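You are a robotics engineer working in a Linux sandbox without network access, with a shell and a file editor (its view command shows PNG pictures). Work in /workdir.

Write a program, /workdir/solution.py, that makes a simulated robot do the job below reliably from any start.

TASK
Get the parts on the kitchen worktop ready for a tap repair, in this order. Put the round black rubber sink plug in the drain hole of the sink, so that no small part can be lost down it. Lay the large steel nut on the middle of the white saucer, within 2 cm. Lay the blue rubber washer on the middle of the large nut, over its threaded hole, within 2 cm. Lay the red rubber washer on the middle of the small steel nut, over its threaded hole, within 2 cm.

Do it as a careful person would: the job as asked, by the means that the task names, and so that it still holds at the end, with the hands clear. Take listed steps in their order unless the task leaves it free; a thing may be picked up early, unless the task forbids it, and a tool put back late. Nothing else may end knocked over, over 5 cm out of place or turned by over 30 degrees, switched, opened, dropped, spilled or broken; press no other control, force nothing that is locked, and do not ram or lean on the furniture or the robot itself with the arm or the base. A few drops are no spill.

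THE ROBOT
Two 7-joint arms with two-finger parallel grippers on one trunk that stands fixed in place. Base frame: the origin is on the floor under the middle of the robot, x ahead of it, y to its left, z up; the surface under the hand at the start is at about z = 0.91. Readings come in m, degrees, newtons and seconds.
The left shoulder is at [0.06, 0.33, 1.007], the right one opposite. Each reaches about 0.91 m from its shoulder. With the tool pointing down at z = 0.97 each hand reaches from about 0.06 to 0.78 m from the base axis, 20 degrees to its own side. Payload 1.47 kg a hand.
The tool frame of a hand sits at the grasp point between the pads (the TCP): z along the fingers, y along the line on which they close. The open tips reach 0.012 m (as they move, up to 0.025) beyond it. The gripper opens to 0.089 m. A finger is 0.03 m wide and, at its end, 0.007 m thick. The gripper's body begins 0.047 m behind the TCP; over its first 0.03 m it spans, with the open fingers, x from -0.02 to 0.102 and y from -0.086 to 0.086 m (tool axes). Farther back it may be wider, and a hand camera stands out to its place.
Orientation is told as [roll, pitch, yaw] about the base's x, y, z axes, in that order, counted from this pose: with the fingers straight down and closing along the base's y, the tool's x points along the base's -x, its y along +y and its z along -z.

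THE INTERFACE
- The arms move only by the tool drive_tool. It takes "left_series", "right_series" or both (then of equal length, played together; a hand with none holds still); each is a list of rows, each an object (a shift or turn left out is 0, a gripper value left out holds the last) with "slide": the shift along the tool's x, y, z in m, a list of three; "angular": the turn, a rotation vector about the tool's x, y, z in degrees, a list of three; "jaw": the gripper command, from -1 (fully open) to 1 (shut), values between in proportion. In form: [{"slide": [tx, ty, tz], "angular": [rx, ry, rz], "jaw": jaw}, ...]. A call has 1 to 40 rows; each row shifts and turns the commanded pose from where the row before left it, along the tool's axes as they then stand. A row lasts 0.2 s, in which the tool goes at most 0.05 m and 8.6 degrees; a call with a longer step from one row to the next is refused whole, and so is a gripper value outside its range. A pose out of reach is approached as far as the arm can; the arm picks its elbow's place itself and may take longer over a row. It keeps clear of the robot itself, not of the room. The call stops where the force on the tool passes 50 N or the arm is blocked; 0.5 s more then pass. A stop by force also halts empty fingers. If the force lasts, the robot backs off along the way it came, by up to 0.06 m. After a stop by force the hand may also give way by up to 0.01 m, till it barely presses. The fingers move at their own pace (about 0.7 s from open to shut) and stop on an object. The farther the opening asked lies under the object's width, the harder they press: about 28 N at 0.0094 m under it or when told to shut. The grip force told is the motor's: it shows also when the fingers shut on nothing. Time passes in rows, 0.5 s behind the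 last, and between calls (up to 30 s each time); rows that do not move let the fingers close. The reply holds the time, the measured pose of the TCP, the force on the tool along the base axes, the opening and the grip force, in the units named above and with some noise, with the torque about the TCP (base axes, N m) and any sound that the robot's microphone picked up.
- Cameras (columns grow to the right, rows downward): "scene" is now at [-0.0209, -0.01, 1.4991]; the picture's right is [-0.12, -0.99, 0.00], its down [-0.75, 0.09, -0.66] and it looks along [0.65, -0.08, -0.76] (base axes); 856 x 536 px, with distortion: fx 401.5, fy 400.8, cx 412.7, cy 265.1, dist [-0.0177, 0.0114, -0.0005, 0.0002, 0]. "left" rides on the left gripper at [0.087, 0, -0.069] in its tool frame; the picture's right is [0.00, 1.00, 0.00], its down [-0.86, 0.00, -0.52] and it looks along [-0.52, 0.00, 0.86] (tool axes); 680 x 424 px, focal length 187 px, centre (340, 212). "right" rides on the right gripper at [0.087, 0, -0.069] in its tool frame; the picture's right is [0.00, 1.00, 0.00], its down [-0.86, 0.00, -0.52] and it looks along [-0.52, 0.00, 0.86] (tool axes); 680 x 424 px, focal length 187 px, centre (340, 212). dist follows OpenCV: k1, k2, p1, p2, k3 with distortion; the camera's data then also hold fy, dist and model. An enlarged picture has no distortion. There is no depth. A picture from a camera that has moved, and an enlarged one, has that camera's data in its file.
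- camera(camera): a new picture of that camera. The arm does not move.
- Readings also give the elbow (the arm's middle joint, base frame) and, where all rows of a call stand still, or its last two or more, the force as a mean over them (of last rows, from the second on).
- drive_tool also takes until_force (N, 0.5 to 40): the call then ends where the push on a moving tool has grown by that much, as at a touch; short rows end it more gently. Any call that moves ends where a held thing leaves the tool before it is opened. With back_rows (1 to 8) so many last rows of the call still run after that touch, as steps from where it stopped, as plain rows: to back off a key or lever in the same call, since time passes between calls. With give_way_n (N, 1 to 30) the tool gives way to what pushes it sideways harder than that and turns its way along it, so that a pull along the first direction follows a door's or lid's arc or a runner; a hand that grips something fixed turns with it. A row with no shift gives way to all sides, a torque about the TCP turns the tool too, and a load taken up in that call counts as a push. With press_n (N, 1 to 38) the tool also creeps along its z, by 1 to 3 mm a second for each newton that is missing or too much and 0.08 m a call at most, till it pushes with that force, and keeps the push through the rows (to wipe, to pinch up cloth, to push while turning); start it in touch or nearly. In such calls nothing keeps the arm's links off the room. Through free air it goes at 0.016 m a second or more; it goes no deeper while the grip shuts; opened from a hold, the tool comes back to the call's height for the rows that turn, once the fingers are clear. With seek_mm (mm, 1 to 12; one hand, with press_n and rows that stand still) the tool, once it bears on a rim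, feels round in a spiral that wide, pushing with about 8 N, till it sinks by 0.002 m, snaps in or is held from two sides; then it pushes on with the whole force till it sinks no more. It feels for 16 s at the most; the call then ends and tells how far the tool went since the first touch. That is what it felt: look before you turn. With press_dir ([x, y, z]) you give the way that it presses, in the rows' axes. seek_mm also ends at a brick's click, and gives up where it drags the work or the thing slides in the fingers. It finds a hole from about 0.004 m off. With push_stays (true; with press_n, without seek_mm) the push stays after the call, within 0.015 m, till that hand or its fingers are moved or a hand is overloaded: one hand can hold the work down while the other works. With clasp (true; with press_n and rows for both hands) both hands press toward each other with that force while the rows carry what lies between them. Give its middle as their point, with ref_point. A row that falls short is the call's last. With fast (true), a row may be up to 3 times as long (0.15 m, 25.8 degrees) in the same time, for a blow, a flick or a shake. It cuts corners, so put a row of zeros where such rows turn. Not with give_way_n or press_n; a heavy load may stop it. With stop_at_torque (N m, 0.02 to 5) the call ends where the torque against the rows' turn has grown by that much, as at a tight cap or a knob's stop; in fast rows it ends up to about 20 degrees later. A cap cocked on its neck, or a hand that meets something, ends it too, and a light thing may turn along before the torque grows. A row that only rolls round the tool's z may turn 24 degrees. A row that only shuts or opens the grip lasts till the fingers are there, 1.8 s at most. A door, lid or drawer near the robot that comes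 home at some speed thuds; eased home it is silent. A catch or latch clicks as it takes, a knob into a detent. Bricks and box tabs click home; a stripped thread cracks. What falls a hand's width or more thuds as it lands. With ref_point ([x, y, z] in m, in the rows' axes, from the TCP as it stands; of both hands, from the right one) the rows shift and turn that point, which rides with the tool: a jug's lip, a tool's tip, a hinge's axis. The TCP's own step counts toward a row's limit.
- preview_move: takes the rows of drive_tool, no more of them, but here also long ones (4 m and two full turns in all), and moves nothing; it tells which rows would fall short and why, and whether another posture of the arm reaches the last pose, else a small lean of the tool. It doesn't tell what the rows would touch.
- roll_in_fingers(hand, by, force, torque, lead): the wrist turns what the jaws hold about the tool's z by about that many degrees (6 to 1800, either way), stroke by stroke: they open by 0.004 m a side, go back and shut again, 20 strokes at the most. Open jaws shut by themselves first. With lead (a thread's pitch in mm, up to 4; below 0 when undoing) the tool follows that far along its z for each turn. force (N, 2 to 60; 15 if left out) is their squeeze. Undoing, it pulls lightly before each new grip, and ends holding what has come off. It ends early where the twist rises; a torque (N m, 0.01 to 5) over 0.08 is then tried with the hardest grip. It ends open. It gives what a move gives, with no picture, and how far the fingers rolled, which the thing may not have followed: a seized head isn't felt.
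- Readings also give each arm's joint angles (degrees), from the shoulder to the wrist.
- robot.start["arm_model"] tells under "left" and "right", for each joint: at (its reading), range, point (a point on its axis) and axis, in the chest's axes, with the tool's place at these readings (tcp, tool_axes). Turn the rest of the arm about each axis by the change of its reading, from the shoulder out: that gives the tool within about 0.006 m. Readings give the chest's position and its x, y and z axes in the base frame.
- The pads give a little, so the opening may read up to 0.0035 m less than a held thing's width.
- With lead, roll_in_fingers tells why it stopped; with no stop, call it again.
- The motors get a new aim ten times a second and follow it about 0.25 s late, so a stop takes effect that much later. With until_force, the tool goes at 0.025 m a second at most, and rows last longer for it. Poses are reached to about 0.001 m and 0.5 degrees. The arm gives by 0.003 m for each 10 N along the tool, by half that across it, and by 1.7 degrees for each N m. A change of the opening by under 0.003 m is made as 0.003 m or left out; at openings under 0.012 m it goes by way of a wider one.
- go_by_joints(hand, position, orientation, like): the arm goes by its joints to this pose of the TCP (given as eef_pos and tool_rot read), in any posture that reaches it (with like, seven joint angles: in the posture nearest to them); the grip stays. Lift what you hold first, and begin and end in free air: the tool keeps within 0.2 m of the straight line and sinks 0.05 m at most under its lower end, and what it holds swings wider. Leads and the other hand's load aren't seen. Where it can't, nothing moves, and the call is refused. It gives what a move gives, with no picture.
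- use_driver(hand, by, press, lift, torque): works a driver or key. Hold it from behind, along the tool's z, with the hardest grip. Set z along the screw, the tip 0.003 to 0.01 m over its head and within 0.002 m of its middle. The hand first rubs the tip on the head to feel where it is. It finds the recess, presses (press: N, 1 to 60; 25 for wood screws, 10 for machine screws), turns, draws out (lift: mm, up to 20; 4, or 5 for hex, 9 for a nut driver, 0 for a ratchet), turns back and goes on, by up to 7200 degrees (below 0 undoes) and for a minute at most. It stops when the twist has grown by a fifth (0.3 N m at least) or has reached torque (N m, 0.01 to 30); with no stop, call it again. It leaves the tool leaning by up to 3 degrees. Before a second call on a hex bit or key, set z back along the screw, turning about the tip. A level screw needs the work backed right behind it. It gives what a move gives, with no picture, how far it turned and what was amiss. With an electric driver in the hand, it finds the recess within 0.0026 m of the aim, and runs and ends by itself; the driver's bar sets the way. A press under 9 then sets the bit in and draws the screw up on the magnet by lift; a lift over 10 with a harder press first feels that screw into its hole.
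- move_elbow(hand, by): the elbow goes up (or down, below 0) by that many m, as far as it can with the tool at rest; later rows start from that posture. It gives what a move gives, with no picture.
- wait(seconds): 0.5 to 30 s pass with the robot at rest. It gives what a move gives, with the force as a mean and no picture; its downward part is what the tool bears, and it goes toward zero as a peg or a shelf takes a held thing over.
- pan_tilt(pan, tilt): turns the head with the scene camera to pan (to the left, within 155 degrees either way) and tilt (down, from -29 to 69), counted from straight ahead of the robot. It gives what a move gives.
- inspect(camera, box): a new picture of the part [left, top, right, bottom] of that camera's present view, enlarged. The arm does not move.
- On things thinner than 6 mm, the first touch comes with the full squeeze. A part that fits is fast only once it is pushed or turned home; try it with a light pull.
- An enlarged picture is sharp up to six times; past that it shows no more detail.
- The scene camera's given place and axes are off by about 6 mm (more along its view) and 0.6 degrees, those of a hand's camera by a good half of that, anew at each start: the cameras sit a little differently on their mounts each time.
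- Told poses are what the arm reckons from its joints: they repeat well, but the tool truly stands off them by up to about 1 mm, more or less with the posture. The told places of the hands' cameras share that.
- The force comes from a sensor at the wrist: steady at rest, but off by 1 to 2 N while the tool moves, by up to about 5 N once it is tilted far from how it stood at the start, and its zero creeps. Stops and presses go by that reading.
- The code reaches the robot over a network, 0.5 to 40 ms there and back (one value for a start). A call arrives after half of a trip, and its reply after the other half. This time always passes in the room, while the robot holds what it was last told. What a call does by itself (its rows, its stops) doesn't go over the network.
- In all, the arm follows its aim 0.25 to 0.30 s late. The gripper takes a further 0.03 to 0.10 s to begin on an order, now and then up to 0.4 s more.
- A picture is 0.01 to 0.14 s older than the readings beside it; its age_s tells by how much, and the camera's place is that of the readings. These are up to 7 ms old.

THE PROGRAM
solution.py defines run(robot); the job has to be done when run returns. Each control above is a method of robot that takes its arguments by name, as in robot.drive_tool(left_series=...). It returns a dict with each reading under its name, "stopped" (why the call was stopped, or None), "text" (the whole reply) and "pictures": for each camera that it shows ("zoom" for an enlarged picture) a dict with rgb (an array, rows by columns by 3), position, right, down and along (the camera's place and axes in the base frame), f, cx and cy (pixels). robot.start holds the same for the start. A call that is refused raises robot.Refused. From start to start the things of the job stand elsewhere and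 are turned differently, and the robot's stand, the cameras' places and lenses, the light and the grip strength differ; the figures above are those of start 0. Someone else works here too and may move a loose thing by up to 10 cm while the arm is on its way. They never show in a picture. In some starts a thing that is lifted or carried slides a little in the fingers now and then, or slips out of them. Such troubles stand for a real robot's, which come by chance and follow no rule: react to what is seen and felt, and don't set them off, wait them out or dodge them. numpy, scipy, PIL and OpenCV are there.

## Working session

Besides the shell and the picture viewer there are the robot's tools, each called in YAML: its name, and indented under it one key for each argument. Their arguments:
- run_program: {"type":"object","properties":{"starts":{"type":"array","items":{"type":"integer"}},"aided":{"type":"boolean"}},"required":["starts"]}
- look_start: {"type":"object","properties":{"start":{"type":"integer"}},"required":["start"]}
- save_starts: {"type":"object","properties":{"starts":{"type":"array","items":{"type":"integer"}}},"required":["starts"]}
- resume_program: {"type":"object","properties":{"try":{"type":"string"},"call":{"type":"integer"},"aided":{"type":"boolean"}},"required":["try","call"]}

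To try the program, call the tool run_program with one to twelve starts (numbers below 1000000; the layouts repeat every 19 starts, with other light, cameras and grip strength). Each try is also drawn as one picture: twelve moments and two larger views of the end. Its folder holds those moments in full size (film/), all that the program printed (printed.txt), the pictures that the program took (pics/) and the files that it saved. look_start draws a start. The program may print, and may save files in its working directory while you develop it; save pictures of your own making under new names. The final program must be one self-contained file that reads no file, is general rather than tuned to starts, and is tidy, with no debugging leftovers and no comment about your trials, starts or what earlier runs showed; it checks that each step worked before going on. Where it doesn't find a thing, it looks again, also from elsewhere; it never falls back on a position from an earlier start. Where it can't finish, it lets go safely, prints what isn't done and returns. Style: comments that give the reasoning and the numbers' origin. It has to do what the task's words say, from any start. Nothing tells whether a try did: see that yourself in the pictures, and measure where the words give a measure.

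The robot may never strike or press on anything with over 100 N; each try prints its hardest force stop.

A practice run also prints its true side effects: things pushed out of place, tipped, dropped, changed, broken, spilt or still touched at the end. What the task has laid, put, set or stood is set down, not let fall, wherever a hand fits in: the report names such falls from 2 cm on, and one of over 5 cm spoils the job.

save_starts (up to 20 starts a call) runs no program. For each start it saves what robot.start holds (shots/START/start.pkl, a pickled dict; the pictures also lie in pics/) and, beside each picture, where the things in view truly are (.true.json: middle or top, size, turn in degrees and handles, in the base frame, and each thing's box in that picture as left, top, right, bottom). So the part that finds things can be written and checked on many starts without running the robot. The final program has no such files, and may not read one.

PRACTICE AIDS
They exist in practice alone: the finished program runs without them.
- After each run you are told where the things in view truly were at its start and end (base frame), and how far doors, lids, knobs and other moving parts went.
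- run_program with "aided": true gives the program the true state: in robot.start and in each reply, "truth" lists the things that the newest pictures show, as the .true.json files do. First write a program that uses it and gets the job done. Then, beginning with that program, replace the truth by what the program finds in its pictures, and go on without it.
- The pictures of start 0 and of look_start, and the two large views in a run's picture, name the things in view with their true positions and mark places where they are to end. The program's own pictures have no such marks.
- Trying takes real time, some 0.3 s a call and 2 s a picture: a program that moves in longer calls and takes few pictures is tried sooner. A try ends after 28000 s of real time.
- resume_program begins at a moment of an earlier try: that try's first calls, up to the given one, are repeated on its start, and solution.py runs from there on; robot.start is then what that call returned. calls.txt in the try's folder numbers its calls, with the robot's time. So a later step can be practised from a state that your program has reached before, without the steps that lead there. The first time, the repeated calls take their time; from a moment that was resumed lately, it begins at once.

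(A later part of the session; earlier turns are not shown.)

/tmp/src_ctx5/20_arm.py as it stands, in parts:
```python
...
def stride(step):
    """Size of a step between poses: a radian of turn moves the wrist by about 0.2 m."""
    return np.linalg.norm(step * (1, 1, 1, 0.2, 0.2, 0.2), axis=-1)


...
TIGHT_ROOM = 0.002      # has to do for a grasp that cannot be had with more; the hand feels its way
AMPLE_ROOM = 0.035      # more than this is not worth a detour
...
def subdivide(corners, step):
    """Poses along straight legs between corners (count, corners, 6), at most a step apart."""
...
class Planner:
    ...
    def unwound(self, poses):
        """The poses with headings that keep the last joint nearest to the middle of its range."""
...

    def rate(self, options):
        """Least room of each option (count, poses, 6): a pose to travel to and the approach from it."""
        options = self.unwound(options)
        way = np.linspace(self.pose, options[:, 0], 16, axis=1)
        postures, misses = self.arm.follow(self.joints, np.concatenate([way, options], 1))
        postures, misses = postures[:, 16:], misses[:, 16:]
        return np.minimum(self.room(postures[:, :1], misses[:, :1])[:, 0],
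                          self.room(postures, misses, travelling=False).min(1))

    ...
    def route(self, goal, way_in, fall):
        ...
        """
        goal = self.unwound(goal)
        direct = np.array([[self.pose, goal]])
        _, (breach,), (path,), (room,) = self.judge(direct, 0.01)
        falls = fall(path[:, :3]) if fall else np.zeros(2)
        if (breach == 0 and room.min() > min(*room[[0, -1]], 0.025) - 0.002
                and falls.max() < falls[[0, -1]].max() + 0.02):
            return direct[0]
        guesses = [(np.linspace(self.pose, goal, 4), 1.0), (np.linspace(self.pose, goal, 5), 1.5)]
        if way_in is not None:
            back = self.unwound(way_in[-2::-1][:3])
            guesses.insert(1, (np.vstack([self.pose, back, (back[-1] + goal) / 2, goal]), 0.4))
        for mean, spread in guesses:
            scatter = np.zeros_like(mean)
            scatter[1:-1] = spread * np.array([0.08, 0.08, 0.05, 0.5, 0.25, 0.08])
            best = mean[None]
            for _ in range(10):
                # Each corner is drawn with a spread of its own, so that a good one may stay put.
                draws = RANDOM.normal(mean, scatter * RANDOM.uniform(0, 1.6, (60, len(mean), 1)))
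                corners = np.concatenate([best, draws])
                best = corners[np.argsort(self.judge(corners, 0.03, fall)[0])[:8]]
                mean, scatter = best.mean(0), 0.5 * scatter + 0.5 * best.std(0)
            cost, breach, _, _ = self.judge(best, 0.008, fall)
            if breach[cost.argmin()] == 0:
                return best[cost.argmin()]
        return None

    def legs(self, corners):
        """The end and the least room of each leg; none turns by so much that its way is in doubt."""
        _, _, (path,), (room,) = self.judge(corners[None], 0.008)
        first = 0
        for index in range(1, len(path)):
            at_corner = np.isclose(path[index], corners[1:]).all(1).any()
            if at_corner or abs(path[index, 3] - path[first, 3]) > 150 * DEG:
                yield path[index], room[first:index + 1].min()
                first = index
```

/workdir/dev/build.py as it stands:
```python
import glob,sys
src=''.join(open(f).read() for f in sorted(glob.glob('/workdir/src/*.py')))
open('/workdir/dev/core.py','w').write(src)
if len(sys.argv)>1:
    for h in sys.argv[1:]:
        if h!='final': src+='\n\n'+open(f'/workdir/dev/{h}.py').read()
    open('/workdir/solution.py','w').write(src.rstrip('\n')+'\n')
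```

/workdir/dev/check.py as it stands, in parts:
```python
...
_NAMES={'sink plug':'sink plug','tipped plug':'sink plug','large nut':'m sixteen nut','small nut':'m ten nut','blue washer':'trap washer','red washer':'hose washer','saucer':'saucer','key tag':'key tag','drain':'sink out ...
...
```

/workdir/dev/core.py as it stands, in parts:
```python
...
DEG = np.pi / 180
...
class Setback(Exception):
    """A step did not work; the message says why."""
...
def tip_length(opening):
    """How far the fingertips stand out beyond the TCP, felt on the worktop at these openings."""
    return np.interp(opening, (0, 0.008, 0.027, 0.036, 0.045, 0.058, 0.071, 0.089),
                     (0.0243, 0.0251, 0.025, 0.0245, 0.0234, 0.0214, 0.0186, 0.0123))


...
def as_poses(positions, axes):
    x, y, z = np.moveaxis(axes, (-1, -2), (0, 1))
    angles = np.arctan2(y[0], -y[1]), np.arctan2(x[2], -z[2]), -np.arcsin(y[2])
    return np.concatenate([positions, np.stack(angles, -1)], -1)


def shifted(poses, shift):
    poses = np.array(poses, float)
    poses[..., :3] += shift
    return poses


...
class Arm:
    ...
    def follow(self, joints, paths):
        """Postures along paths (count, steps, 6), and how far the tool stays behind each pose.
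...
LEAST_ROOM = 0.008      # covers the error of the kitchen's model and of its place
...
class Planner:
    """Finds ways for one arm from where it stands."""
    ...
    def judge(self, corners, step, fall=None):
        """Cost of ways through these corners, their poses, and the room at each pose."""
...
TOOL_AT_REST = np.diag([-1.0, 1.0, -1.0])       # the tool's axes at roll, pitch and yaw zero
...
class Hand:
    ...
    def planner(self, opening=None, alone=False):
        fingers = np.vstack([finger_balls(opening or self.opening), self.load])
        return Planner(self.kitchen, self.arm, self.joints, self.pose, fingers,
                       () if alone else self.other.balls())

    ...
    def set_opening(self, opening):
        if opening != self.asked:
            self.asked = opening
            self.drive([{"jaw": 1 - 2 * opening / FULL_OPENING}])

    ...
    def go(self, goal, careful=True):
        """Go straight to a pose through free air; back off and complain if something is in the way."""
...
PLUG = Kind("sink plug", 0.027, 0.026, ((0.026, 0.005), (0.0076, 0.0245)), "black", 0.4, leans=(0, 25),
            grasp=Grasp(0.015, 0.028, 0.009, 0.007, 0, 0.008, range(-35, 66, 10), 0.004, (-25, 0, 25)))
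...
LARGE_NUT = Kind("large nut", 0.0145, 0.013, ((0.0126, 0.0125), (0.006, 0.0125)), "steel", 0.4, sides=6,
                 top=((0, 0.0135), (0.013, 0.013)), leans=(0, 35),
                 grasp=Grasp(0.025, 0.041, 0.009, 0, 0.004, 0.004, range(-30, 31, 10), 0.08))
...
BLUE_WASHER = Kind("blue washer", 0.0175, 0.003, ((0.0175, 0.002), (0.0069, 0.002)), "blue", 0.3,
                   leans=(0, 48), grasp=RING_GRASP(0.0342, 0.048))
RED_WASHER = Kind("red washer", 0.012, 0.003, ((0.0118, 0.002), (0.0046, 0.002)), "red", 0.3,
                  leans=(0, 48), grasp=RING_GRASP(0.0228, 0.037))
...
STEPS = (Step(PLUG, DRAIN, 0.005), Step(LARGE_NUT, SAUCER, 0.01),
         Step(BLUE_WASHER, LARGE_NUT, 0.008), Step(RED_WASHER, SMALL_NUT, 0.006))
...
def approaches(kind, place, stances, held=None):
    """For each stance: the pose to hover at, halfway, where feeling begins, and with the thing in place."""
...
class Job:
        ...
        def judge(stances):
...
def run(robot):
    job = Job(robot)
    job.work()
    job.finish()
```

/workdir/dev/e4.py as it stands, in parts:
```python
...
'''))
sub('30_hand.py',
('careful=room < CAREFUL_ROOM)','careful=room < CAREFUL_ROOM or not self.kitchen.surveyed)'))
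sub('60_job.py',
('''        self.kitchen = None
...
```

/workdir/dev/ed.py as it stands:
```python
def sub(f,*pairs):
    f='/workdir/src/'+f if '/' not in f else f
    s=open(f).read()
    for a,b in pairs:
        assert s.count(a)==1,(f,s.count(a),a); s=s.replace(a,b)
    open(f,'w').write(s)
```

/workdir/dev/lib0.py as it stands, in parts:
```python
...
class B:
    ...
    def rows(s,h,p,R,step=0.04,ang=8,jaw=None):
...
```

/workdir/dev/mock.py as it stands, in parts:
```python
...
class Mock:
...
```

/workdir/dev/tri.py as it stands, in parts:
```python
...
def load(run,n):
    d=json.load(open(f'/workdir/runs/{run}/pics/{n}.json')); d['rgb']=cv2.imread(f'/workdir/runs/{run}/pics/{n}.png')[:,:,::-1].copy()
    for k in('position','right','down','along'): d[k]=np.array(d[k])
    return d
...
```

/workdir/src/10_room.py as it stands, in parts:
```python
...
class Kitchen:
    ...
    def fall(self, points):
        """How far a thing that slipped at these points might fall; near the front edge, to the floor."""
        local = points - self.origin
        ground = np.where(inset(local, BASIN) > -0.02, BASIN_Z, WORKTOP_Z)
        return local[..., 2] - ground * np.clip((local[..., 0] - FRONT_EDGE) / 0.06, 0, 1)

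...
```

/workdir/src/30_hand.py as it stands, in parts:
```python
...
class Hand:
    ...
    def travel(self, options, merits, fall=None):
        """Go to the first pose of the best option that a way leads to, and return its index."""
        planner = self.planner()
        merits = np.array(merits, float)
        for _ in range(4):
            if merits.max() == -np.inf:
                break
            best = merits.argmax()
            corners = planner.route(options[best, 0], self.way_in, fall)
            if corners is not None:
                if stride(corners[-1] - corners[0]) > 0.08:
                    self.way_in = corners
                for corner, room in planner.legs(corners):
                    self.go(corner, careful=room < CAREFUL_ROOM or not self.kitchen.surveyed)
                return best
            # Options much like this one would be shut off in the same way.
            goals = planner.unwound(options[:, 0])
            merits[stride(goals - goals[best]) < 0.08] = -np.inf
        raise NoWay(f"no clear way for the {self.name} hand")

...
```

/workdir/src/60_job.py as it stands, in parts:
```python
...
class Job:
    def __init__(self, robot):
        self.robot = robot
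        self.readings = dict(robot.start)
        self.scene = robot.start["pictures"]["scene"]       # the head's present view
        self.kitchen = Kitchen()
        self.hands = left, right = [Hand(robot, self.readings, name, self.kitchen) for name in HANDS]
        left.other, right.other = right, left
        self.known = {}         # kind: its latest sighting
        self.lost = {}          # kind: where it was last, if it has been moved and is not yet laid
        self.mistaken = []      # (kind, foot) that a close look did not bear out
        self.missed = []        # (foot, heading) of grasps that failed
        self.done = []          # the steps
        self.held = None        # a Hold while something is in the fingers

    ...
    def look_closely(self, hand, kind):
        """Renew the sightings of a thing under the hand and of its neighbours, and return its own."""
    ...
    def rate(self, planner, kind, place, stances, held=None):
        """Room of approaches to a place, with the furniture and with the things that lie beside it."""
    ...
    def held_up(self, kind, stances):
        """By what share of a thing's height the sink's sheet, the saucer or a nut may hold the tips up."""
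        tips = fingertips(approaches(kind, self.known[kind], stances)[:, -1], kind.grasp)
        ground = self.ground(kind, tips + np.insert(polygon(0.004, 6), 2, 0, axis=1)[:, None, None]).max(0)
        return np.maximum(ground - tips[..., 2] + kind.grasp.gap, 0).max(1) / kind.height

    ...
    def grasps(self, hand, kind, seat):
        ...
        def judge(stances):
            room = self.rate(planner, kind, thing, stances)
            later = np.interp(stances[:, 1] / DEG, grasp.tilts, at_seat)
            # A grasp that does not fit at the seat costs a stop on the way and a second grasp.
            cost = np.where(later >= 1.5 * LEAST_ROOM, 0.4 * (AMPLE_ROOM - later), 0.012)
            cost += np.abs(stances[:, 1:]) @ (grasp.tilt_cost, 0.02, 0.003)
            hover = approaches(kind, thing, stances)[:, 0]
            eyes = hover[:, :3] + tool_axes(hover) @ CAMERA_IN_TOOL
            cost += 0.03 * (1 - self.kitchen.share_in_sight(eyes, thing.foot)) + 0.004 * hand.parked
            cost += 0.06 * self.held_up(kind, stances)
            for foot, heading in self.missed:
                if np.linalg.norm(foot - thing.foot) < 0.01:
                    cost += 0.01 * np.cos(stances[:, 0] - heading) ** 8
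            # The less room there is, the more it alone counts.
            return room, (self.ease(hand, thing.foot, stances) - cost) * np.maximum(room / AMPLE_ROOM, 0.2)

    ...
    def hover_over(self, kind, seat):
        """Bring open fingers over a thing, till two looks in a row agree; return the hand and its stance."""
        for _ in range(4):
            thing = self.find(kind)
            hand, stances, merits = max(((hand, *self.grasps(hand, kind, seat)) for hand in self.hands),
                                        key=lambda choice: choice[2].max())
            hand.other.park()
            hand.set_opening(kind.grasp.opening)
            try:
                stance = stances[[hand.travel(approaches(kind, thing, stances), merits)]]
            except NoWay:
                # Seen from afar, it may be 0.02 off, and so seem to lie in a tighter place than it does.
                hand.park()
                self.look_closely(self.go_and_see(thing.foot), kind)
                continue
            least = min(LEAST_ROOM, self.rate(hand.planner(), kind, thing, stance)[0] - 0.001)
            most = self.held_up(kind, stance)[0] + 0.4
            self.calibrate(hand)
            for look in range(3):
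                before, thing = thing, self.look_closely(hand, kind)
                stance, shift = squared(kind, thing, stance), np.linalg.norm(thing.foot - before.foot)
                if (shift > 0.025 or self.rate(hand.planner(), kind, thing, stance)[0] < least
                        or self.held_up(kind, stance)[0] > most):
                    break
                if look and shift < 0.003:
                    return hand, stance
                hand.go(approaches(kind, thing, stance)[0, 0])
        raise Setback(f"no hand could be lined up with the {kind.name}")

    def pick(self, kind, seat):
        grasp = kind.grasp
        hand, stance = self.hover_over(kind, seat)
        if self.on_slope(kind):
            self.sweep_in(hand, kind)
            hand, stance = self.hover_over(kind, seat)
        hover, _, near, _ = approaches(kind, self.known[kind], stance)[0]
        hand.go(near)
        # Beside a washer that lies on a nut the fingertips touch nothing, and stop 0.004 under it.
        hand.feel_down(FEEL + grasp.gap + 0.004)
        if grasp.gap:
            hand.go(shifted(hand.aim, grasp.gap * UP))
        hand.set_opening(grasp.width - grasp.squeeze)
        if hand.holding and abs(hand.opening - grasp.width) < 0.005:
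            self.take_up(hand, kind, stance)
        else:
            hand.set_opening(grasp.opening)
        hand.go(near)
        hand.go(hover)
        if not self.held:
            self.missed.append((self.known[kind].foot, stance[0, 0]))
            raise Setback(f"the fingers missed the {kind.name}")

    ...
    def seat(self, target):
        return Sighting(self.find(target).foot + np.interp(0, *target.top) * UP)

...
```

View /workdir/dev/t.png

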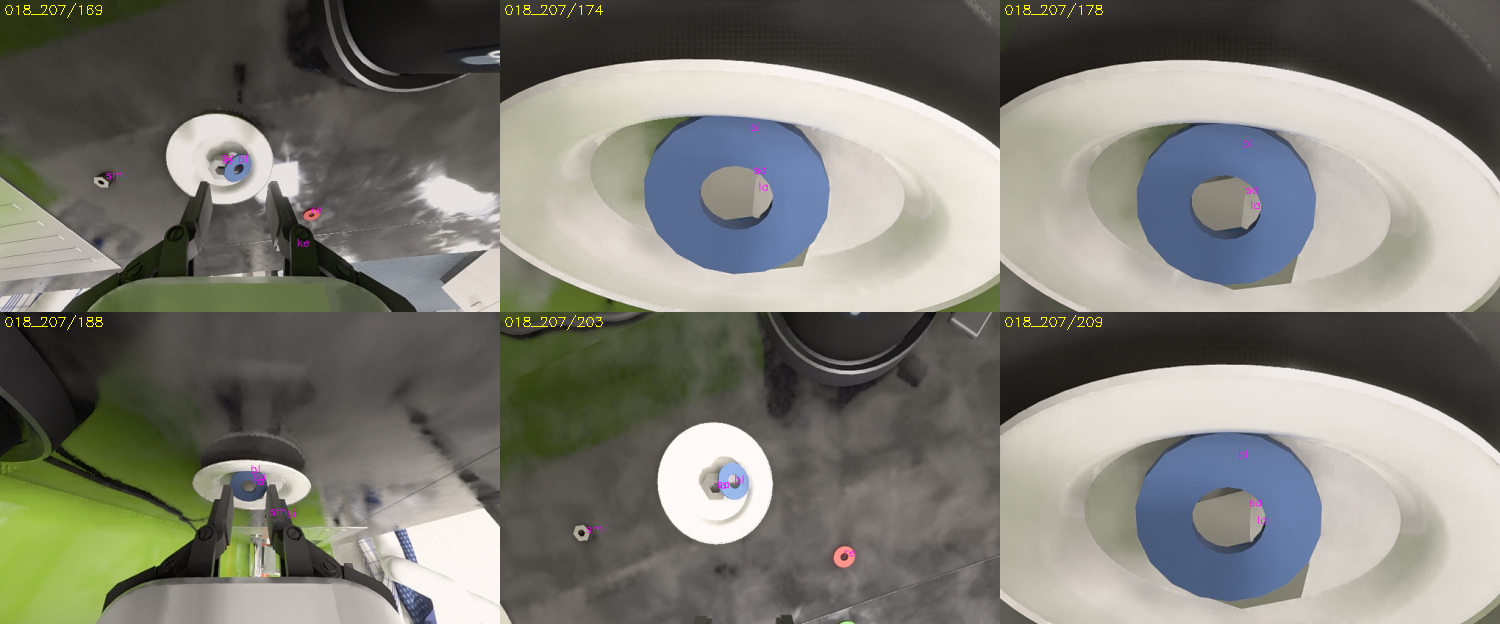

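```bash
cd /workdir/dev; cat > e5.py <<'E'
from ed import sub
sub('60_job.py',
('''        self.missed = []        # (foot, heading) of grasps that failed
''','''        self.tried = []         # (foot, heading) of grasps that were begun; a retry takes another heading
'''),
('''            cost += 0.06 * self.held_up(kind, stances)
            for foot, heading in self.missed:
''','''            # A look from under 50 degrees tells poorly how far off the thing lies.
            steep = (eyes - thing.foot)[:, 2] / np.linalg.norm(eyes - thing.foot, axis=1)
            cost += 0.03 * np.maximum(np.sin(50 * DEG) - steep, 0) + 0.06 * self.held_up(kind, stances)
            for foot, heading in self.tried:
'''),
('''            least = min(LEAST_ROOM, self.rate(hand.planner(), kind, thing, stance)[0] - 0.001)
''','''            self.tried.append((thing.foot, stance[0, 0]))
            least = min(LEAST_ROOM, self.rate(hand.planner(), kind, thing, stance)[0] - 0.001)
'''),
('''            self.missed.append((self.known[kind].foot, stance[0, 0]))
''',''))
E
python3 e5.py; grep -n "tried" ../src/60_job.py; cat > t_drop.py <<'E'
# experiment: let things fall on purpose, to practise the recovery
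_lower = Job.lower
_DROPS = {PLUG: [], LARGE_NUT: [], BLUE_WASHER: [0.045, 0.02, 0.035, 0.055], RED_WASHER: [0.011, 0.016]}
_SKIP_PLUG = True
def _drop(self, seat, stance, push=0):
    hand, kind, _, foot = self.held
    if not _DROPS.get(kind): return _lower(self, seat, stance, push)
    r, a = _DROPS[kind].pop(0), np.random.default_rng(len(self.robot.log)).uniform(0, 6.28)
    hand.go(shifted(approaches(kind, seat, stance, foot)[0, -1], (r * np.cos(a), r * np.sin(a), 0.04) if np.isscalar(r) else r))
    hand.set_opening(kind.grasp.opening)
    self.robot.wait(seconds=1)
    t = self.robot.T[_NAMES[kind.name]]
    print('DROP', len(self.robot.log), kind.name, 'r', r, '->', np.round(np.linalg.norm((np.array(t['centre']) - seat.foot)[:2]), 3), 'z', t['centre'][2], 'tilt', t['tilt'])
    if kind is PLUG and t['tilt'] > 30: _DROPS[kind].clear()
    raise Setback('dropped')
Job.lower = _drop
ATTEMPTS = 12
if _SKIP_PLUG: STEPS = STEPS[1:]
_put = Job.put_down
def _pd(self, keep_for=None):
    print('     at call', len(self.robot.log)); _put(self, keep_for)
Job.put_down = _pd
E
python3 build.py log check verb t_drop; export OMP_NUM_THREADS=1; timeout 200 python3 stress.py 17 19
```

```text
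31:        self.tried = []         # (foot, heading) of grasps that were begun; a retry takes another heading
262:            for foot, heading in self.tried:
296:            self.tried.append((thing.foot, stance[0, 0]))
17 17  t 146 pics 30 cpu 8 room 0.006 [] 
18 18  t 189 pics 33 cpu 12 room 0.009 [] 
```

```bash
cd /workdir/dev; cat > e6.py <<'E'
from ed import sub
sub('60_job.py',
('''        self.tried = []         # (foot, heading) of grasps that were begun; a retry takes another heading
''','''        self.missed = []        # (foot, heading) where a grasp, or the look before it, failed
'''),
('in self.tried:','in self.missed:'),
('''            self.tried.append((thing.foot, stance[0, 0]))
''',''),
('''                before, thing = thing, self.look_closely(hand, kind)
''','''                try:
                    before, thing = thing, self.look_closely(hand, kind)
                except Setback:
                    self.missed.append((thing.foot, stance[0, 0]))
                    raise
'''),
('''            raise Setback(f"the fingers missed''','''            self.missed.append((self.known[kind].foot, stance[0, 0]))
            raise Setback(f"the fingers missed'''))
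E
python3 e6.py; python3 build.py log check verb t_drop; export OMP_NUM_THREADS=1; python3 mock.py v 17 | cut -c1-200
```

```text
== start 17 plug [ 0.054 -0.37   0.145]
    right [-0.305 -0.865  1.02 ] [0. 0. 0.] merit 0.041 n 226 q [-16. -52. -23. 145. -18.  85. -29.] 0.2s
    left [-0.305  0.095  1.1  ] [0. 0. 0.] merit 0.0394 n 189 q [-28. -55.  -3. 136.  -3.  99. -30.] 0.2s
    left [-0.049  0.     0.915] [0. 0. 0.] merit 0.067 n 40 q [-28.  -7.  25. 133.   4.  53.  -5.] 0.1s
    left [ 0.034 -0.389  0.986] [15. 35. 15.] merit 0.0291 n 691 q [-84. -45. 113.  88.   5.  60.  49.] 0.7s
    left [-0.019  0.014  0.843] [-36.  35.  -0.] merit 0.0341 n 25 q [ 80. -17. -87. 149.  47.  10. -92.] 0.8s
The sink plug is on the drain, 0.000 m from its middle.
    left [-0.305  0.095  1.02 ] [0. 0. 0.] merit 0.0394 n 188 q [-22. -60.  -8. 151.  -7.  89. -26.] 0.7s
    right [-0.077 -0.573  0.98 ] [31.  0. -0.] merit 0.0338 n 38 q [-28. -18.  39. 129.  12.  66. -27.] 0.1s
    right [-0.016 -0.795  0.985] [ 0.  0. -0.] merit 0.0378 n 55 q [-44.  -2.  29. 116.   1.  66. -16.] 0.1s
The large nut is on the saucer, 0.000 m from its middle.
    right [-0.037 -0.632  0.976] [ 0.  0. -0.] merit 0.038 n 621 q [-35. -10.  39. 124.   7.  64.   0.] 0.1s
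    right [-0.016 -0.79   0.993] [-12.   0.  -0.] merit 0.038 n 57 q [-45.  -2.  30. 115.   1.  67.  -3.] 0.0s
The blue washer is on the large nut, 0.000 m from its middle.
    right [-0.115 -0.906  0.976] [-30.   0.  -0.] merit 0.0379 n 635 q [-54. -10.  19. 126.   4.  64.  -7.] 0.1s
    right [-0.01  -0.636  0.984] [-6.  0. -0.] merit 0.0379 n 56 q [-38.  -4.  42. 118.   3.  66.   9.] 0.5s
The red washer is on the small nut, 0.000 m from its middle.
    right [-0.305 -0.865  1.1  ] [0. 0. 0.] merit 0.041 n 191 q [-47. -44.  -2. 132.  -1.  93. -48.] 0.1s
   calls 79 pics 30 robot t 146 cpu 8 min room 0.0059 (23, 'left', 0, array([-0.394,  0.174,  1.237]))
```

```bash
cd /workdir/dev; cat > x.py <<'E'
import mock; from mock import *
np.set_printoptions(suppress=True,precision=3,linewidth=200)
_legs=Planner.legs; N=[0]
def legs(self,corners):
    N[0]+=1
    if N[0]==5:
        _,_,paths,room=self.judge(corners[None],0.008); q,_=self.arm.follow(self.joints,paths)
        print(corners)
        for i in range(0,len(q[0]),6): print(i,np.degrees(q[0,i]).round(),room[0,i].round(3))
        N.append(len(m.trace))
    if N[0]==6:
        for h,q,w in m.trace[N[1]:N[1]+70:3]: print('   m',np.degrees(q).round())
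        sys.exit()
    return _legs(self,corners)
Planner.legs=legs
m=Mock(17); run(m)
E
python3 x.py | cut -c1-150
```

```text
    right [-0.305 -0.865  1.02 ] [0. 0. 0.] merit 0.041 n 226 q [-16. -52. -23. 145. -18.  85. -29.] 0.1s
    left [-0.305  0.095  1.1  ] [0. 0. 0.] merit 0.0394 n 189 q [-28. -55.  -3. 136.  -3.  99. -30.] 0.1s
    left [-0.049  0.     0.915] [0. 0. 0.] merit 0.067 n 40 q [-28.  -7.  25. 133.   4.  53.  -5.] 0.1s
    left [ 0.034 -0.389  0.986] [15. 35. 15.] merit 0.0291 n 691 q [-84. -45. 113.  88.   5.  60.  49.] 0.6s
[[ 0.559 -0.044  0.986  0.261  0.603  0.263]
 [ 0.528  0.046  1.021 -0.027  0.625  0.163]
 [ 0.484  0.291  0.977 -0.492  0.69   0.122]
 [ 0.506  0.359  0.843 -0.628  0.603  0.   ]]
0 [-84. -45. 113.  88.   5.  60.  49.] 0.012
6 [-73. -35. 105. 104.   0.  48.  45.] 0.012
12 [-59. -26.  92. 117.  -6.  39.  41.] 0.018
18 [-40. -22.  72. 128.  -7.  31.  34.] 0.025
24 [-28. -23.  56. 138.  -2.  23.  22.] 0.035
30 [-17. -24.  41. 146.   3.  17.   8.] 0.032
36 [ -5. -25.  25. 152.  10.  13.  -9.] 0.035
42 [  6. -27.   8. 157.  17.  11. -26.] 0.032
48 [ 15. -29.  -9. 159.  21.  11. -43.] 0.03
54 [ 26. -25. -25. 159.  27.   9. -57.] 0.025
60 [ 43. -20. -44. 156.  36.   8. -72.] 0.035
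66 [ 66. -17. -71. 151.  47.  10. -88.] 0.03
    left [-0.019  0.014  0.843] [-36.  35.  -0.] merit 0.0341 n 25 q [ 80. -17. -87. 149.  47.  10. -92.] 0.7s
The sink plug is on the drain, 0.000 m from its middle.
   m [-82. -43. 112.  92.   4.  57.  48.]
   m [-75. -36. 107. 102.   1.  50.  45.]
   m [-67. -30. 100. 111.  -3.  44.  43.]
   m [-57. -25.  90. 118.  -7.  38.  41.]
   m [-39. -22.  70. 129.  -8.  31.  34.]
   m [-18. -24.  44. 144.   1.  18.  12.]
   m [  1. -26.  16. 155.  12.  11. -16.]
   m [ 17. -30. -13. 159.  20.  12. -45.]
   m [ 40. -21. -42. 157.  32.   8. -68.]
   m [ 80. -17. -87. 149.  47.  10. -92.]
   m [ 94. -20. -99. 147.  47.   6. -92.]
   m [ 100.  -23. -104.  147.   46.    3.  -92.]
   m [ 102.  -25. -106.  147.   45.    1.  -93.]
   m [ 100.  -23. -105.  147.   46.    3.  -92.]
   m [ 87. -18. -93. 148.  48.   8. -93.]
```

```bash
cd /workdir/dev; cat > e7.py <<'E'
from ed import sub
s=open('../src/20_arm.py').read()
a=s.index('    def rate(self, options):'); b=s.index('        guesses = [(np.linspace')
s=s[:a]+'''    def trace(self, paths, approaches):
        """The room at each pose of these paths, and the least room on the approach that follows each."""
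        postures, misses = self.arm.follow(self.joints, np.concatenate([paths, approaches], 1))
        count = approaches.shape[1]
        return (self.room(postures[:, :-count], misses[:, :-count]),
                self.room(postures[:, -count:], misses[:, -count:], travelling=False).min(1))

    def rate(self, options):
        """Least room of each option (count, poses, 6): a pose to travel to and the approach from it."""
        options = self.unwound(options)
        way = np.linspace(self.pose, options[:, 0], 16, axis=1)
        postures, misses = self.arm.follow(self.joints, np.concatenate([way, options], 1))
        postures, misses = postures[:, 16:], misses[:, 16:]
        return np.minimum(self.room(postures[:, :1], misses[:, :1])[:, 0],
                          self.room(postures, misses, travelling=False).min(1))

    def route(self, option, way_in, fall):
        """Corners of a clear way to an option, or None. With a load, fall tells where a slip would be bad.

        Corners are drawn at random round a first guess, and drawn again round the best of them.
        The guesses are the straight line and, out of a tight place, the way that led into it.
        """
        def judge(corners, step):
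            paths = subdivide(corners, step)
            # The elbow's place at the goal depends on the way there, so the approach is checked with it.
            room, last = self.trace(paths, np.tile(option, (len(paths), 1, 1)))
            # A way may start or end in a tighter place than is allowed, provided that it gets no tighter.
            least = np.minimum(room[:, 0], np.maximum(room[:, -1], TIGHT_ROOM)) - 0.001
            breach = (np.maximum(np.minimum(LEAST_ROOM, least) - room.min(1), 0)
                      + np.maximum(min(LEAST_ROOM, promised - 0.001) - last, 0))
            risk = 30 * np.minimum(fall(paths[:, 1:, :3]), 0.4) if fall else 0
            pinch = (1 - room[:, 1:] / AMPLE_ROOM) ** 2
            cost = (stride(np.diff(paths, axis=1)) * (1 + 12 * pinch + risk)).sum(1) + 300 * breach
            return cost, breach, paths, room

        option, promised = self.unwound(option), self.rate(option[None])[0]
        goal = option[0]
        direct = np.array([[self.pose, goal]])
        _, (breach,), (path,), (room,) = judge(direct, 0.01)
        falls = fall(path[:, :3]) if fall else np.zeros(2)
        if (breach == 0 and room.min() > min(*room[[0, -1]], 0.025) - 0.002
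                and falls.max() < falls[[0, -1]].max() + 0.02):
            return direct[0]
'''+s[b:]
s=s.replace('self.judge(corners, 0.03, fall)','judge(corners, 0.03)').replace('self.judge(best, 0.008, fall)','judge(best, 0.008)')
s=s.replace('''        _, _, (path,), (room,) = self.judge(corners[None], 0.008)
''','''        path = subdivide(corners[None], 0.008)[0]
        room = self.room(*self.arm.follow(self.joints, path[None]))[0]
''')
# fold trace into judge
a=s.index('    def trace('); b=s.index('    def rate(self, options):'); s=s[:a]+s[b:]
s=s.replace('''            # The elbow's place at the goal depends on the way there, so the approach is checked with it.
            room, last = self.trace(paths, np.tile(option, (len(paths), 1, 1)))
''','''            postures, misses = self.arm.follow(self.joints, paths)
            room = self.room(postures, misses)
            # The elbow's place at the goal depends on the way there, so the approach is checked with it.
            approach = self.arm.follow(postures[:, -1], np.tile(option, (len(paths), 1, 1)))
            last = self.room(*approach, travelling=False).min(1)
''')
open('../src/20_arm.py','w').write(s)
sub('30_hand.py',('planner.route(options[best, 0], ','planner.route(options[best], '))
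E
python3 e7.py; python3 build.py log check verb t_drop; export OMP_NUM_THREADS=1; (timeout 550 python3 stress.py 0 10 > /tmp/s1.txt 2>&1 & timeout 550 python3 stress.py 10 19 > /tmp/s2.txt 2>&1; wait); cut -c1-260 /tmp/s1.txt /tmp/s2.txt
```

```text
0 0  t 133 pics 33 cpu 6 room 0.031 [] 
1 1  t 151 pics 43 cpu 6 room 0.019 [] 
2 2  t 152 pics 42 cpu 7 room 0.012 [] 
3 3  t 140 pics 31 cpu 6 room 0.033 [] 
4 4  t 179 pics 26 cpu 8 room 0.019 [] 
5 5  t 151 pics 31 cpu 7 room 0.018 [] 
6 6  t 136 pics 28 cpu 6 room 0.023 [] 
7 7  t 148 pics 27 cpu 6 room 0.029 [] 
8 8  t 160 pics 47 cpu 7 room 0.019 [] 
9 9  t 139 pics 48 cpu 6 room 0.025 [] 
10 10  t 139 pics 31 cpu 6 room 0.023 [] 
11 11  t 204 pics 43 cpu 7 room 0.009 [] 
12 12  t 149 pics 42 cpu 7 room 0.029 [] 
13 13  t 155 pics 41 cpu 6 room 0.015 [] 
14 14  t 147 pics 28 cpu 6 room 0.025 [] 
15 15  t 149 pics 43 cpu 6 room 0.025 [] 
16 16  t 152 pics 30 cpu 6 room 0.023 [] 
17 17  t 155 pics 30 cpu 6 room 0.015 [] 
18 18  t 187 pics 33 cpu 9 room 0.008 [] 
```

run_program:
  starts: [230,235]
  aided: true

```text
start 230: the program ran to its end; ended at 585 s after 293 calls; force stops 0; side effects: none; picture: runs/022_start230/film.png
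truly, at the start (base frame, m): sink outlet top [0.525, 0.345, 0.767], turned -90.0 degrees; m sixteen nut middle [0.373, -0.243, 0.916], turned 148.0 degrees; saucer middle [0.47, -0.392, 0.919], turned 152.0 degrees; trap washer middle [0.351, -0.359, 0.911], turned -56.0 degrees; hose washer middle [0.264, -0.225, 0.911], turned -105.0 degrees; m ten nut middle [0.441, -0.261, 0.914], turned 135.0 degrees; key tag middle [0.357, -0.41, 0.911], turned 0.0 degrees; tap lever middle [0.623, 0.026, 1.064], turned to -0.0 degrees (shut 0.0, open 28.0); dish cloth middle [0.608, 0.105, 0.997], its own corners [[0.633, 0.07, 0.944], [0.598, 0.156, 0.957], [0.579, 0.151, 0.958], [0.611, 0.064, 0.945]], 20% lying open; dishwasher start key middle [0.248, -0.315, 0.815], slid to -0.0 (shut 0.0, open 0.003)
truly, at the end (base frame, m): sink outlet top [0.525, 0.345, 0.767], turned -90.0 degrees; m sixteen nut middle [0.471, -0.4, 0.921], turned 140.0 degrees; saucer middle [0.469, -0.389, 0.919], turned 151.0 degrees; trap washer middle [0.461, -0.371, 0.916], turned 117.0 degrees; hose washer middle [0.264, -0.225, 0.911], turned -105.0 degrees; m ten nut middle [0.441, -0.261, 0.914], turned 135.0 degrees; key tag middle [0.357, -0.41, 0.911], turned 0.0 degrees; dishwasher start key middle [0.248, -0.315, 0.815], slid to -0.0 (shut 0.0, open 0.003); sponge middle [0.582, 0.6, 0.926]; cutlery drawer middle [0.448, -0.74, 0.797], slid to 0.0 (shut 0.0, open 0.42); checked hand towel middle [-0.108, 0.621, 1.023], its own corners [[-0.215, 0.61, 0.655], [-0.053, 0.595, 0.656], [-0.126, 0.571, 1.222], [-0.098, 0.649, 1.219]], 5% lying open; kettle switch middle [0.58, -0.707, 0.948], turned to 0.0 degrees (shut 0.0, open 14.0); washing-up liquid bottle middle [0.715, 0.6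, 1.04], turned -48.0 degrees
truly, parts that move: tap lever turns from 0 (shut) to 28 (open) degrees: -0 at the start, -0 to -0 on the way, -0 at the end; dishwasher start key slides from 0 (shut) to 3 (open) mm: -0 at the start, -0 to -0 on the way, -0 at the end; kettle switch turns from 0 (shut) to 14 (open) degrees: 0 at the start, 0 to 0 on the way, 0 at the end; cutlery drawer slides from 0 (shut) to 420 (open) mm: 0 at the start, 0 to 0 on the way, 0 at the end; dishwasher door turns from 0 (shut) to 89 (open) degrees: 0 at the start, 0 to 0 on the way, 0 at the end; kettle lid turns from 0 (shut) to 82 (open) degrees: -0 at the start, -0 to -0 on the way, -0 at the end; portion drawer slides from 0 (shut) to 420 (open) mm: 0 at the start, 0 to 0 on the way, 0 at the end
The large nut is on the saucer, 0.001 m from its middle.
DROP 66 blue washer r 0.045 -> 0.043 z 0.924 tilt 23
Setback: dropped.
     at call 66
Setback: the fingers missed the blue washer.
     at call 113
DROP 139 blue washer r 0.02 -> 0.018 z 0.928 tilt 12
Setback: dropped.
     at call 139
DROP 155 blue washer r 0.035 -> 0.033 z 0.925 tilt 25
Setback: dropped.
     at call 155
Setback: no hand could be lined up with the blue washer.
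     at call 185
Setback: the fingers missed the blue washer.
     at call 202
Setback: the fingers missed the blue washer.
     at call 212
Setback: it slipped out of the fingers.
     at call 227
Setback: no hand could be lined up with the blue washer.
     at call 256
Setback: the fingers missed the blue washer.
     at call 268
Setback: the fingers missed the blue washer.
     at call 280
Setback: the fingers missed the blue washer.
     at call 292
     at call 292
Not done: the blue washer is not on the large nut.
Not done: the red washer is not on the small nut.
cpu 156 wall 626

start 235: the program ran to its end; ended at 436 s after 253 calls; force stops 0; side effects: none; picture: runs/022_start235/film.png
truly, at the start (base frame, m): sink plug middle [0.73, -0.151, 0.925], turned -170.0 degrees; sink outlet top [0.575, 0.295, 0.767], turned -90.0 degrees; m sixteen nut middle [0.49, -0.422, 0.916], turned 166.0 degrees; saucer middle [0.517, -0.317, 0.919], turned -166.0 degrees; trap washer middle [0.316, -0.274, 0.911], turned -55.0 degrees; hose washer middle [0.437, -0.469, 0.911], turned -67.0 degrees; m ten nut middle [0.302, -0.471, 0.914], turned -31.0 degrees; sponge middle [0.632, 0.55, 0.926]; bottle cap middle [0.765, 0.55, 1.165], turned -48.0 degrees; dishwasher rinse key middle [0.298, -0.276, 0.835], slid to -0.0 (shut 0.0, open 0.003); washing-up liquid bottle middle [0.765, 0.55, 1.04], turned -48.0 degrees; dishwasher quick key middle [0.298, -0.238, 0.835], slid to -0.0 (shut 0.0, open 0.003); dishwasher start key middle [0.298, -0.365, 0.815], slid to -0.0 (shut 0.0, open 0.003); dishwasher eco key middle [0.298, -0.2, 0.835], slid to -0.0 (shut 0.0, open 0.003); key tag middle [0.37, -0.637, 0.911], turned 0.0 degrees; soap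 pump middle [0.841, 0.505, 1.125], slid to -0.0 (shut 0.0, open 0.013)
truly, at the end (base frame, m): sink plug middle [0.73, -0.151, 0.925], turned -170.0 degrees; sink outlet top [0.575, 0.295, 0.767], turned -90.0 degrees; m sixteen nut middle [0.514, -0.314, 0.927], turned 87.0 degrees; saucer middle [0.518, -0.32, 0.919], turned -167.0 degrees; trap washer middle [0.52, -0.34, 0.916], turned -73.0 degrees; hose washer middle [0.437, -0.469, 0.911], turned -67.0 degrees; m ten nut middle [0.302, -0.471, 0.914], turned -31.0 degrees; key tag middle [0.37, -0.637, 0.911], turned 0.0 degrees; dishwasher start key middle [0.298, -0.365, 0.815], slid to -0.0 (shut 0.0, open 0.003); dishwasher rinse key middle [0.298, -0.276, 0.835], slid to -0.0 (shut 0.0, open 0.003); dishwasher quick key middle [0.298, -0.238, 0.835], slid to -0.0 (shut 0.0, open 0.003); dishwasher eco key middle [0.298, -0.2, 0.835], slid to -0.0 (shut 0.0, open 0.003); sponge middle [0.632, 0.55, 0.926]; cutlery drawer middle [0.498, -0.79, 0.797], slid to 0.0 (shut 0.0, open 0.42)
truly, parts that move: dishwasher rinse key slides from 0 (shut) to 3 (open) mm: -0 at the start, -0 to -0 on the way, -0 at the end; dishwasher quick key slides from 0 (shut) to 3 (open) mm: -0 at the start, -0 to -0 on the way, -0 at the end; dishwasher start key slides from 0 (shut) to 3 (open) mm: -0 at the start, -0 to -0 on the way, -0 at the end; dishwasher eco key slides from 0 (shut) to 3 (open) mm: -0 at the start, -0 to -0 on the way, -0 at the end; soap pump slides from 0 (shut) to 13 (open) mm: -0 at the start, -0 to -0 on the way, -0 at the end; dishwasher power key slides from 0 (shut) to 3 (open) mm: -0 at the start, -0 to -0 on the way, -0 at the end; cutlery drawer slides from 0 (shut) to 420 (open)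 mm: 0 at the start, 0 to 0 on the way, 0 at the end; tap lever turns from 0 (shut) to 28 (open) degrees: -0 at the start, -0 to -0 on the way, -0 at the end
The large nut is on the saucer, 0.000 m from its middle.
DROP 80 blue washer r 0.045 -> 0.044 z 0.924 tilt 25
Setback: dropped.
     at call 80
Setback: the fingers missed the blue washer.
     at call 116
Setback: the fingers missed the blue washer.
     at call 137
Setback: the fingers missed the blue washer.
     at call 151
Setback: the fingers missed the blue washer.
     at call 162
Setback: the fingers missed the blue washer.
     at call 176
Setback: the fingers missed the blue washer.
     at call 187
Setback: the fingers missed the blue washer.
     at call 198
Setback: the fingers missed the blue washer.
     at call 212
Setback: the fingers missed the blue washer.
     at call 226
Setback: the fingers missed the blue washer.
     at call 237
Setback: no hand could be lined up with the blue washer.
     at call 252
     at call 252
Not done: the blue washer is not on the large nut.
Not done: the red washer is not on the small nut.
cpu 109 wall 474
```

```bash
cd /workdir/dev; cat > cw.py <<'E'
"cw.py RUN a b: calls with the washer and nut relative to the saucer"
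import pickle,sys,glob,numpy as np
from scipy.spatial.transform import Rotation
sys.path.insert(0,'/workdir/dev')
from core import *
np.set_printoptions(suppress=True,linewidth=200)
d=glob.glob(f'/workdir/runs/{sys.argv[1]}*')[0]; P=pickle.load(open(d+'/log.pkl','rb')); L=P['log']; T={}; a,b=int(sys.argv[2]),int(sys.argv[3])
W,N,S=('trap washer','m sixteen nut','saucer') if len(sys.argv)<5 else ('hose washer','m ten nut','m ten nut'); last=None
for i,(n,ar,r) in enumerate(L[:b+1]):
    for t in r.get('truth') or []: T[t['name']]=t
    if i<a: continue
    if i==a: o=np.array([*T[S]['centre'][:2],.91])
    f=lambda p:(1000*(np.array(p)-o)).round().astype(int)
    st=f"W{f(T[W]['centre'])}{T[W]['tilt']} N{f(T[N]['centre'])}{T[N]['tilt']} S{f(T[S]['centre'])[:2]}"
    h='left' if 'left_series' in ar else 'right'; rows=ar.get(h+'_series',[])
    if n=='drive_tool' and (st!=last or 'jaw' in rows[0] or ar.get('until_force')==2.5):
        A=Rotation.from_euler('xyz',r[h+'_tool_rot'],degrees=True).as_matrix()@TOOL_AT_REST; p=as_poses(np.array(r[h+'_eef_pos']),A)
        print(i,'jaw' if 'jaw' in rows[0] else ar.get('until_force',''),'tip',f(p[:3]+A[:,2]*tip_length(r[h+'_width'])),np.degrees(p[3:]).round().astype(int),'w',r[h+'_width'],'F',np.round(r[h+'_force']).astype(int),'stop'*bool(r['stopped']),st if st!=last else ''); last=st
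    if n=='inspect' and 'q' in sys.argv[1:]: pass
E
python3 cw.py 022_start230 66 293; python3 cw.py 022_start235 80 253
```

```text
67  tip [-22  -6  51] [ 29 -11   4] w 0.0476 F [0 0 0]  W[-41 -15  14]23 N[ 0  1 11]0 S[0 0]
82 jaw tip [-29  -9  53] [-42 -23 -21] w 0.0 F [0 0 0]  
85 10 tip [-48 -17  16] [-160   28    0] w 0.0 F [0 0 0]  W[-19  -3   6]0 N[11  6 11]0 S[0 0]
91 jaw tip [-102    0  179] [ 0 20  0] w 0.0476 F [0 0 0]  
108 2.5 tip [-6  3 14] [30 22  7] w 0.0476 F [0 0 0] stop 
109 jaw tip [-6  3 13] [30 22  7] w 0.0308 F [ 0 -1  2]  W[-20  -3   6]0 N[10  7 11]0 S[0 0]
110 jaw tip [-6  3 14] [30 22  7] w 0.0481 F [0 0 0]  
127 2.5 tip [-30  -2  12] [180  16   0] w 0.0476 F [0 0 1] stop 
128 jaw tip [-30  -2  10] [-180   16    0] w 0.0336 F [0 0 2]  
129 10 tip [-31  -3  17] [-180   16    0] w 0.034 F [0 0 0]  W[-20  -3  12]10 N[10  7 11]0 S[0 0]
130 10 tip [-21  -2  48] [-180   16    0] w 0.034 F [0 0 0]  W[-10  -3  43]9 N[11  7 11]0 S[0 0]
131 10 tip [-11   3  58] [-66  16   0] w 0.034 F [0 0 0]  W[-16  13  53]9 N[11  7 11]0 S[0 0]
132 10 tip [-8 10 60] [-29  16   0] w 0.034 F [0 0 0]  W[-17  15  55]9 N[11  7 11]0 S[0 0]
133  tip [-8 12 62] [-18  16   0] w 0.034 F [ 0 -1  0]  W[-18  15  57]9 N[11  7 11]0 S[0 0]
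136 10 tip [37 18 62] [-18  16   0] w 0.034 F [0 0 0]  W[27 21 57]9 N[11  7 11]0 S[0 0]
137 jaw tip [37 18 63] [-18  16   0] w 0.0481 F [0 0 0]  W[24 20 18]12 N[11  7 11]0 S[0 0]
145 2.5 tip [18 13 18] [ 45 -14   0] w 0.0481 F [0 0 1]  
146 jaw tip [17 13 16] [ 45 -14   0] w 0.0357 F [0 0 0]  W[24 19 18]12 N[11  7 11]0 S[0 0]
147 10 tip [17 13 28] [ 45 -14   0] w 0.0357 F [0 0 0]  W[24 19 30]12 N[11  7 11]0 S[0 0]
148 10 tip [24 19 60] [ 45 -14   0] w 0.0357 F [0 0 0]  W[30 25 62]12 N[11  7 11]0 S[0 0]
149  tip [-19   1  58] [12  0  0] w 0.0357 F [0 0 0]  W[-11   3  63]2 N[11  7 11]0 S[0 0]
152 10 tip [ 9 40 57] [12  0  0] w 0.0357 F [0 0 0]  W[17 42 62]2 N[11  7 11]0 S[0 0]
153 jaw tip [ 9 40 59] [12  0  0] w 0.0471 F [0 0 0]  W[17 40 15]25 N[11  7 11]0 S[0 0]
163 jaw tip [13 28 53] [134  31 -21] w 0.0 F [0 0 0]  
168 10 tip [21 45 16] [-114  -28    0] w 0.0 F [0 0 0]  W[ 2 20  6]0 N[  7 -10  11]0 S[0 0]
172 jaw tip [-102   -1  179] [ 0 20  0] w 0.0481 F [ 0 -1  0]  
182 jaw tip [-251  831   88] [0 0 0] w 0.0476 F [0 0 0]  
197 2.5 tip [ 0  9 12] [-105   17   -5] w 0.0481 F [ 0 -1  1] stop 
198 jaw tip [ 0  9 11] [-105   17   -5] w 0.0308 F [0 0 2]  W[-2 21  6]0 N[ -1 -10  11]0 S[-3  0]
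199 jaw tip [-1  9 12] [-105   17   -5] w 0.0481 F [-1  0  1]  W[ 0 21  6]0 N[  0 -10  11]0 S[-1  0]
207 2.5 tip [-4 11 17] [-120   34   -4] w 0.0481 F [ 0 -1  2] stop 
208 jaw tip [-5 11 16] [-120   34   -4] w 0.0299 F [0 0 1]  W[-2 21  6]0 N[ -4 -10  11]0 S[-1  1]
209 jaw tip [-5 12 17] [-120   34   -4] w 0.0481 F [0 0 0]  W[-3 22  6]0 N[-5 -9 11]0 S[-2  2]
223 2.5 tip [-2  9 13] [-90  21   0] w 0.0481 F [ 0 -1  0] stop W[-3 23  6]0 N[-5 -9 11]0 S[-2  2]
224 jaw tip [-3  8 12] [-90  21   0] w 0.034 F [ 0 -1  0]  W[-3 23  7]0 N[-5 -9 11]0 S[-2  2]
225 10 tip [-3  8 23] [-90  21   0] w 0.034 F [0 0 0]  W[-2 22 17]0 N[-5 -9 11]0 S[-2  2]
226 10 tip [-3 21 53] [-90  21   0] w 0.0292 F [0 0 0] stop W[-12  35  11]16 N[-5 -9 11]0 S[-2  2]
228 jaw tip [-3 22 55] [-90  21   0] w 0.0483 F [0 0 0]  
235 jaw tip [-9 26 51] [15  7 16] w 0.0 F [0 0 0]  
238 10 tip [-19  50  16] [110  29   0] w 0.0 F [ 0 -1  0]  W[-6 22  6]0 N[-5 -9 11]0 S[-2  2]
242 jaw tip [-97 -32 179] [20 20  0] w 0.0481 F [ 0 -1  0]  
263 2.5 tip [-3  9 15] [-75  15  -5] w 0.0481 F [-1 -1  1] stop 
264 jaw tip [-3  9 13] [-75  15  -5] w 0.0313 F [-1  0  1]  W[-7 22  7]0 N[-3 -9 11]0 S[-2  2]
265 jaw tip [-3  9 14] [-75  15  -5] w 0.0481 F [-1 -1  0]  W[-6 22  6]0 N[-3 -9 11]0 S[-2  3]
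275 2.5 tip [-1  9 15] [-75  15  -5] w 0.0481 F [-1 -1  1] stop 
276 jaw tip [-1  9 13] [-75  15  -5] w 0.0313 F [0 0 1]  W[-6 22  6]0 N[-2 -8 11]0 S[-2  3]
277 jaw tip [-1  9 15] [-75  15  -5] w 0.0481 F [-1 -1  0]  
287 2.5 tip [-3  9 12] [-75  15  -5] w 0.0481 F [-1 -1  1] stop 
288 jaw tip [-3  9 11] [-75  15  -5] w 0.0308 F [-1 -1  3]  W[-10  20   6]0 N[ 1 -8 11]0 S[-2  3]
289 jaw tip [-3  9 11] [-75  15  -5] w 0.0476 F [-1 -1  1]  W[-9 21  6]0 N[ 1 -8 11]0 S[-1  3]
81 10 tip [ 11 -30  55] [-102   24   16] w 0.0476 F [0 0 0]  W[ 10 -42  14]25 N[ 0  0 11]0 S[0 0]
95 jaw tip [  2 -32  53] [-134   23   21] w 0.0 F [0 0 0]  
100 10 tip [ 11 -48  17] [102 -29   0] w 0.0 F [0 0 0]  W[  4 -19   6]0 N[-2 11 11]0 S[0 0]
104 jaw tip [-103    0  179] [ 0 20  0] w 0.0476 F [0 0 0]  
111 2.5 tip [  1 -30  13] [-105   20    6] w 0.0476 F [0 0 0] stop 
112 jaw tip [  1 -30  12] [-105   20    6] w 0.0308 F [0 0 1]  W[  7 -20   6]0 N[ 0 10 11]0 S[ 3 -1]
113 jaw tip [  1 -29  13] [-105   19    6] w 0.0476 F [0 0 0]  
118 jaw tip [-237  678   87] [0 0 0] w 0.0476 F [0 0 0]  
132 2.5 tip [ 0 -8 14] [120  22   7] w 0.0476 F [ 0 -1  1] stop 
133 jaw tip [ 0 -7 13] [120  22   7] w 0.0308 F [0 0 1]  W[  6 -21   6]0 N[-8  7 11]0 S[ 2 -1]
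134 jaw tip [ 0 -7 14] [120  22   7] w 0.0476 F [ 0 -1  1]  W[  6 -21   6]0 N[-8  7 11]0 S[ 3 -1]
146 2.5 tip [ 0 -9 14] [120  22   7] w 0.0476 F [0 0 0] stop 
147 jaw tip [-1 -8 13] [120  22   7] w 0.0308 F [1 0 1]  W[  4 -21   6]0 N[-8  7 11]0 S[ 2 -1]
148 jaw tip [-1 -9 14] [120  22   7] w 0.0476 F [0 0 0]  W[  4 -21   6]0 N[-8  7 11]0 S[ 3 -1]
157 2.5 tip [-2 -8 14] [120  22   7] w 0.0476 F [0 0 1] stop 
158 jaw tip [-3 -8 13] [120  22   7] w 0.0308 F [1 0 2]  W[  3 -21   7]0 N[-9  7 11]0 S[ 2 -1]
159 jaw tip [-2 -9 14] [120  22   7] w 0.048 F [ 0 -1  2]  W[  3 -21   6]0 N[-9  7 11]0 S[ 2 -1]
171 2.5 tip [ -3 -10  14] [120  22   7] w 0.048 F [0 0 0] stop 
172 jaw tip [ -3 -10  13] [120  22   7] w 0.0312 F [0 0 1]  W[  1 -21   6]0 N[-9  7 11]0 S[ 2 -1]
173 jaw tip [ -3 -10  15] [120  22   7] w 0.048 F [0 0 0]  
182 2.5 tip [ -5 -10  14] [120  22   7] w 0.048 F [0 0 0] stop 
183 jaw tip [ -5 -10  13] [120  22   7] w 0.0312 F [1 0 1]  W[  0 -22   6]0 N[-10   7  11]0 S[ 1 -2]
184 jaw tip [ -5 -11  14] [120  22   7] w 0.048 F [0 0 0]  
193 2.5 tip [-3 -7 14] [105  21   6] w 0.048 F [0 0 0] stop 
194 jaw tip [-3 -6 12] [105  21   6] w 0.0304 F [1 0 2]  W[ -1 -22   6]0 N[-10   7  11]0 S[ 0 -2]
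195 jaw tip [-3 -7 14] [105  21   6] w 0.0484 F [0 0 0]  
207 2.5 tip [ 3 -7 16] [75 10  3] w 0.0484 F [0 0 0] stop 
208 jaw tip [ 3 -5 16] [75 10  3] w 0.0308 F [0 1 3]  W[  4 -23   6]0 N[-3  9 11]0 S[ 0 -2]
209 jaw tip [ 3 -6 16] [75 10  3] w 0.0476 F [0 0 0]  W[  4 -22   6]0 N[-7  9 11]0 S[ 0 -2]
221 2.5 tip [ 4 -7 13] [90 11  5] w 0.0476 F [0 0 1] stop W[  4 -22   6]0 N[-6  9 11]0 S[ 0 -2]
222 jaw tip [ 3 -6 12] [90 11  5] w 0.0304 F [1 0 1]  W[  3 -22   7]0 N[ 1 10 11]0 S[ 0 -2]
223 jaw tip [ 3 -7 13] [90 11  5] w 0.0476 F [0 0 0]  W[  3 -22   6]0 N[ 2 10 11]0 S[ 1 -2]
231 10 tip [ 18 -25  29] [-30  25 -11] w 0.048 F [2 1 6]  W[  3 -22   6]0 N[ 6  9 16]24 S[ 1 -2]
232 2.5 tip [ 15 -27  17] [-30  24 -11] w 0.0476 F [0 0 0] stop W[  3 -22   6]0 N[ 4  8 19]73 S[ 1 -2]
233 jaw tip [ 16 -27  15] [-30  24 -11] w 0.0308 F [0 0 0]  W[  3 -23   6]0 N[-3  3 17]90 S[ 1 -3]
234 jaw tip [ 15 -27  17] [-30  24 -11] w 0.0476 F [0 0 0]  
```

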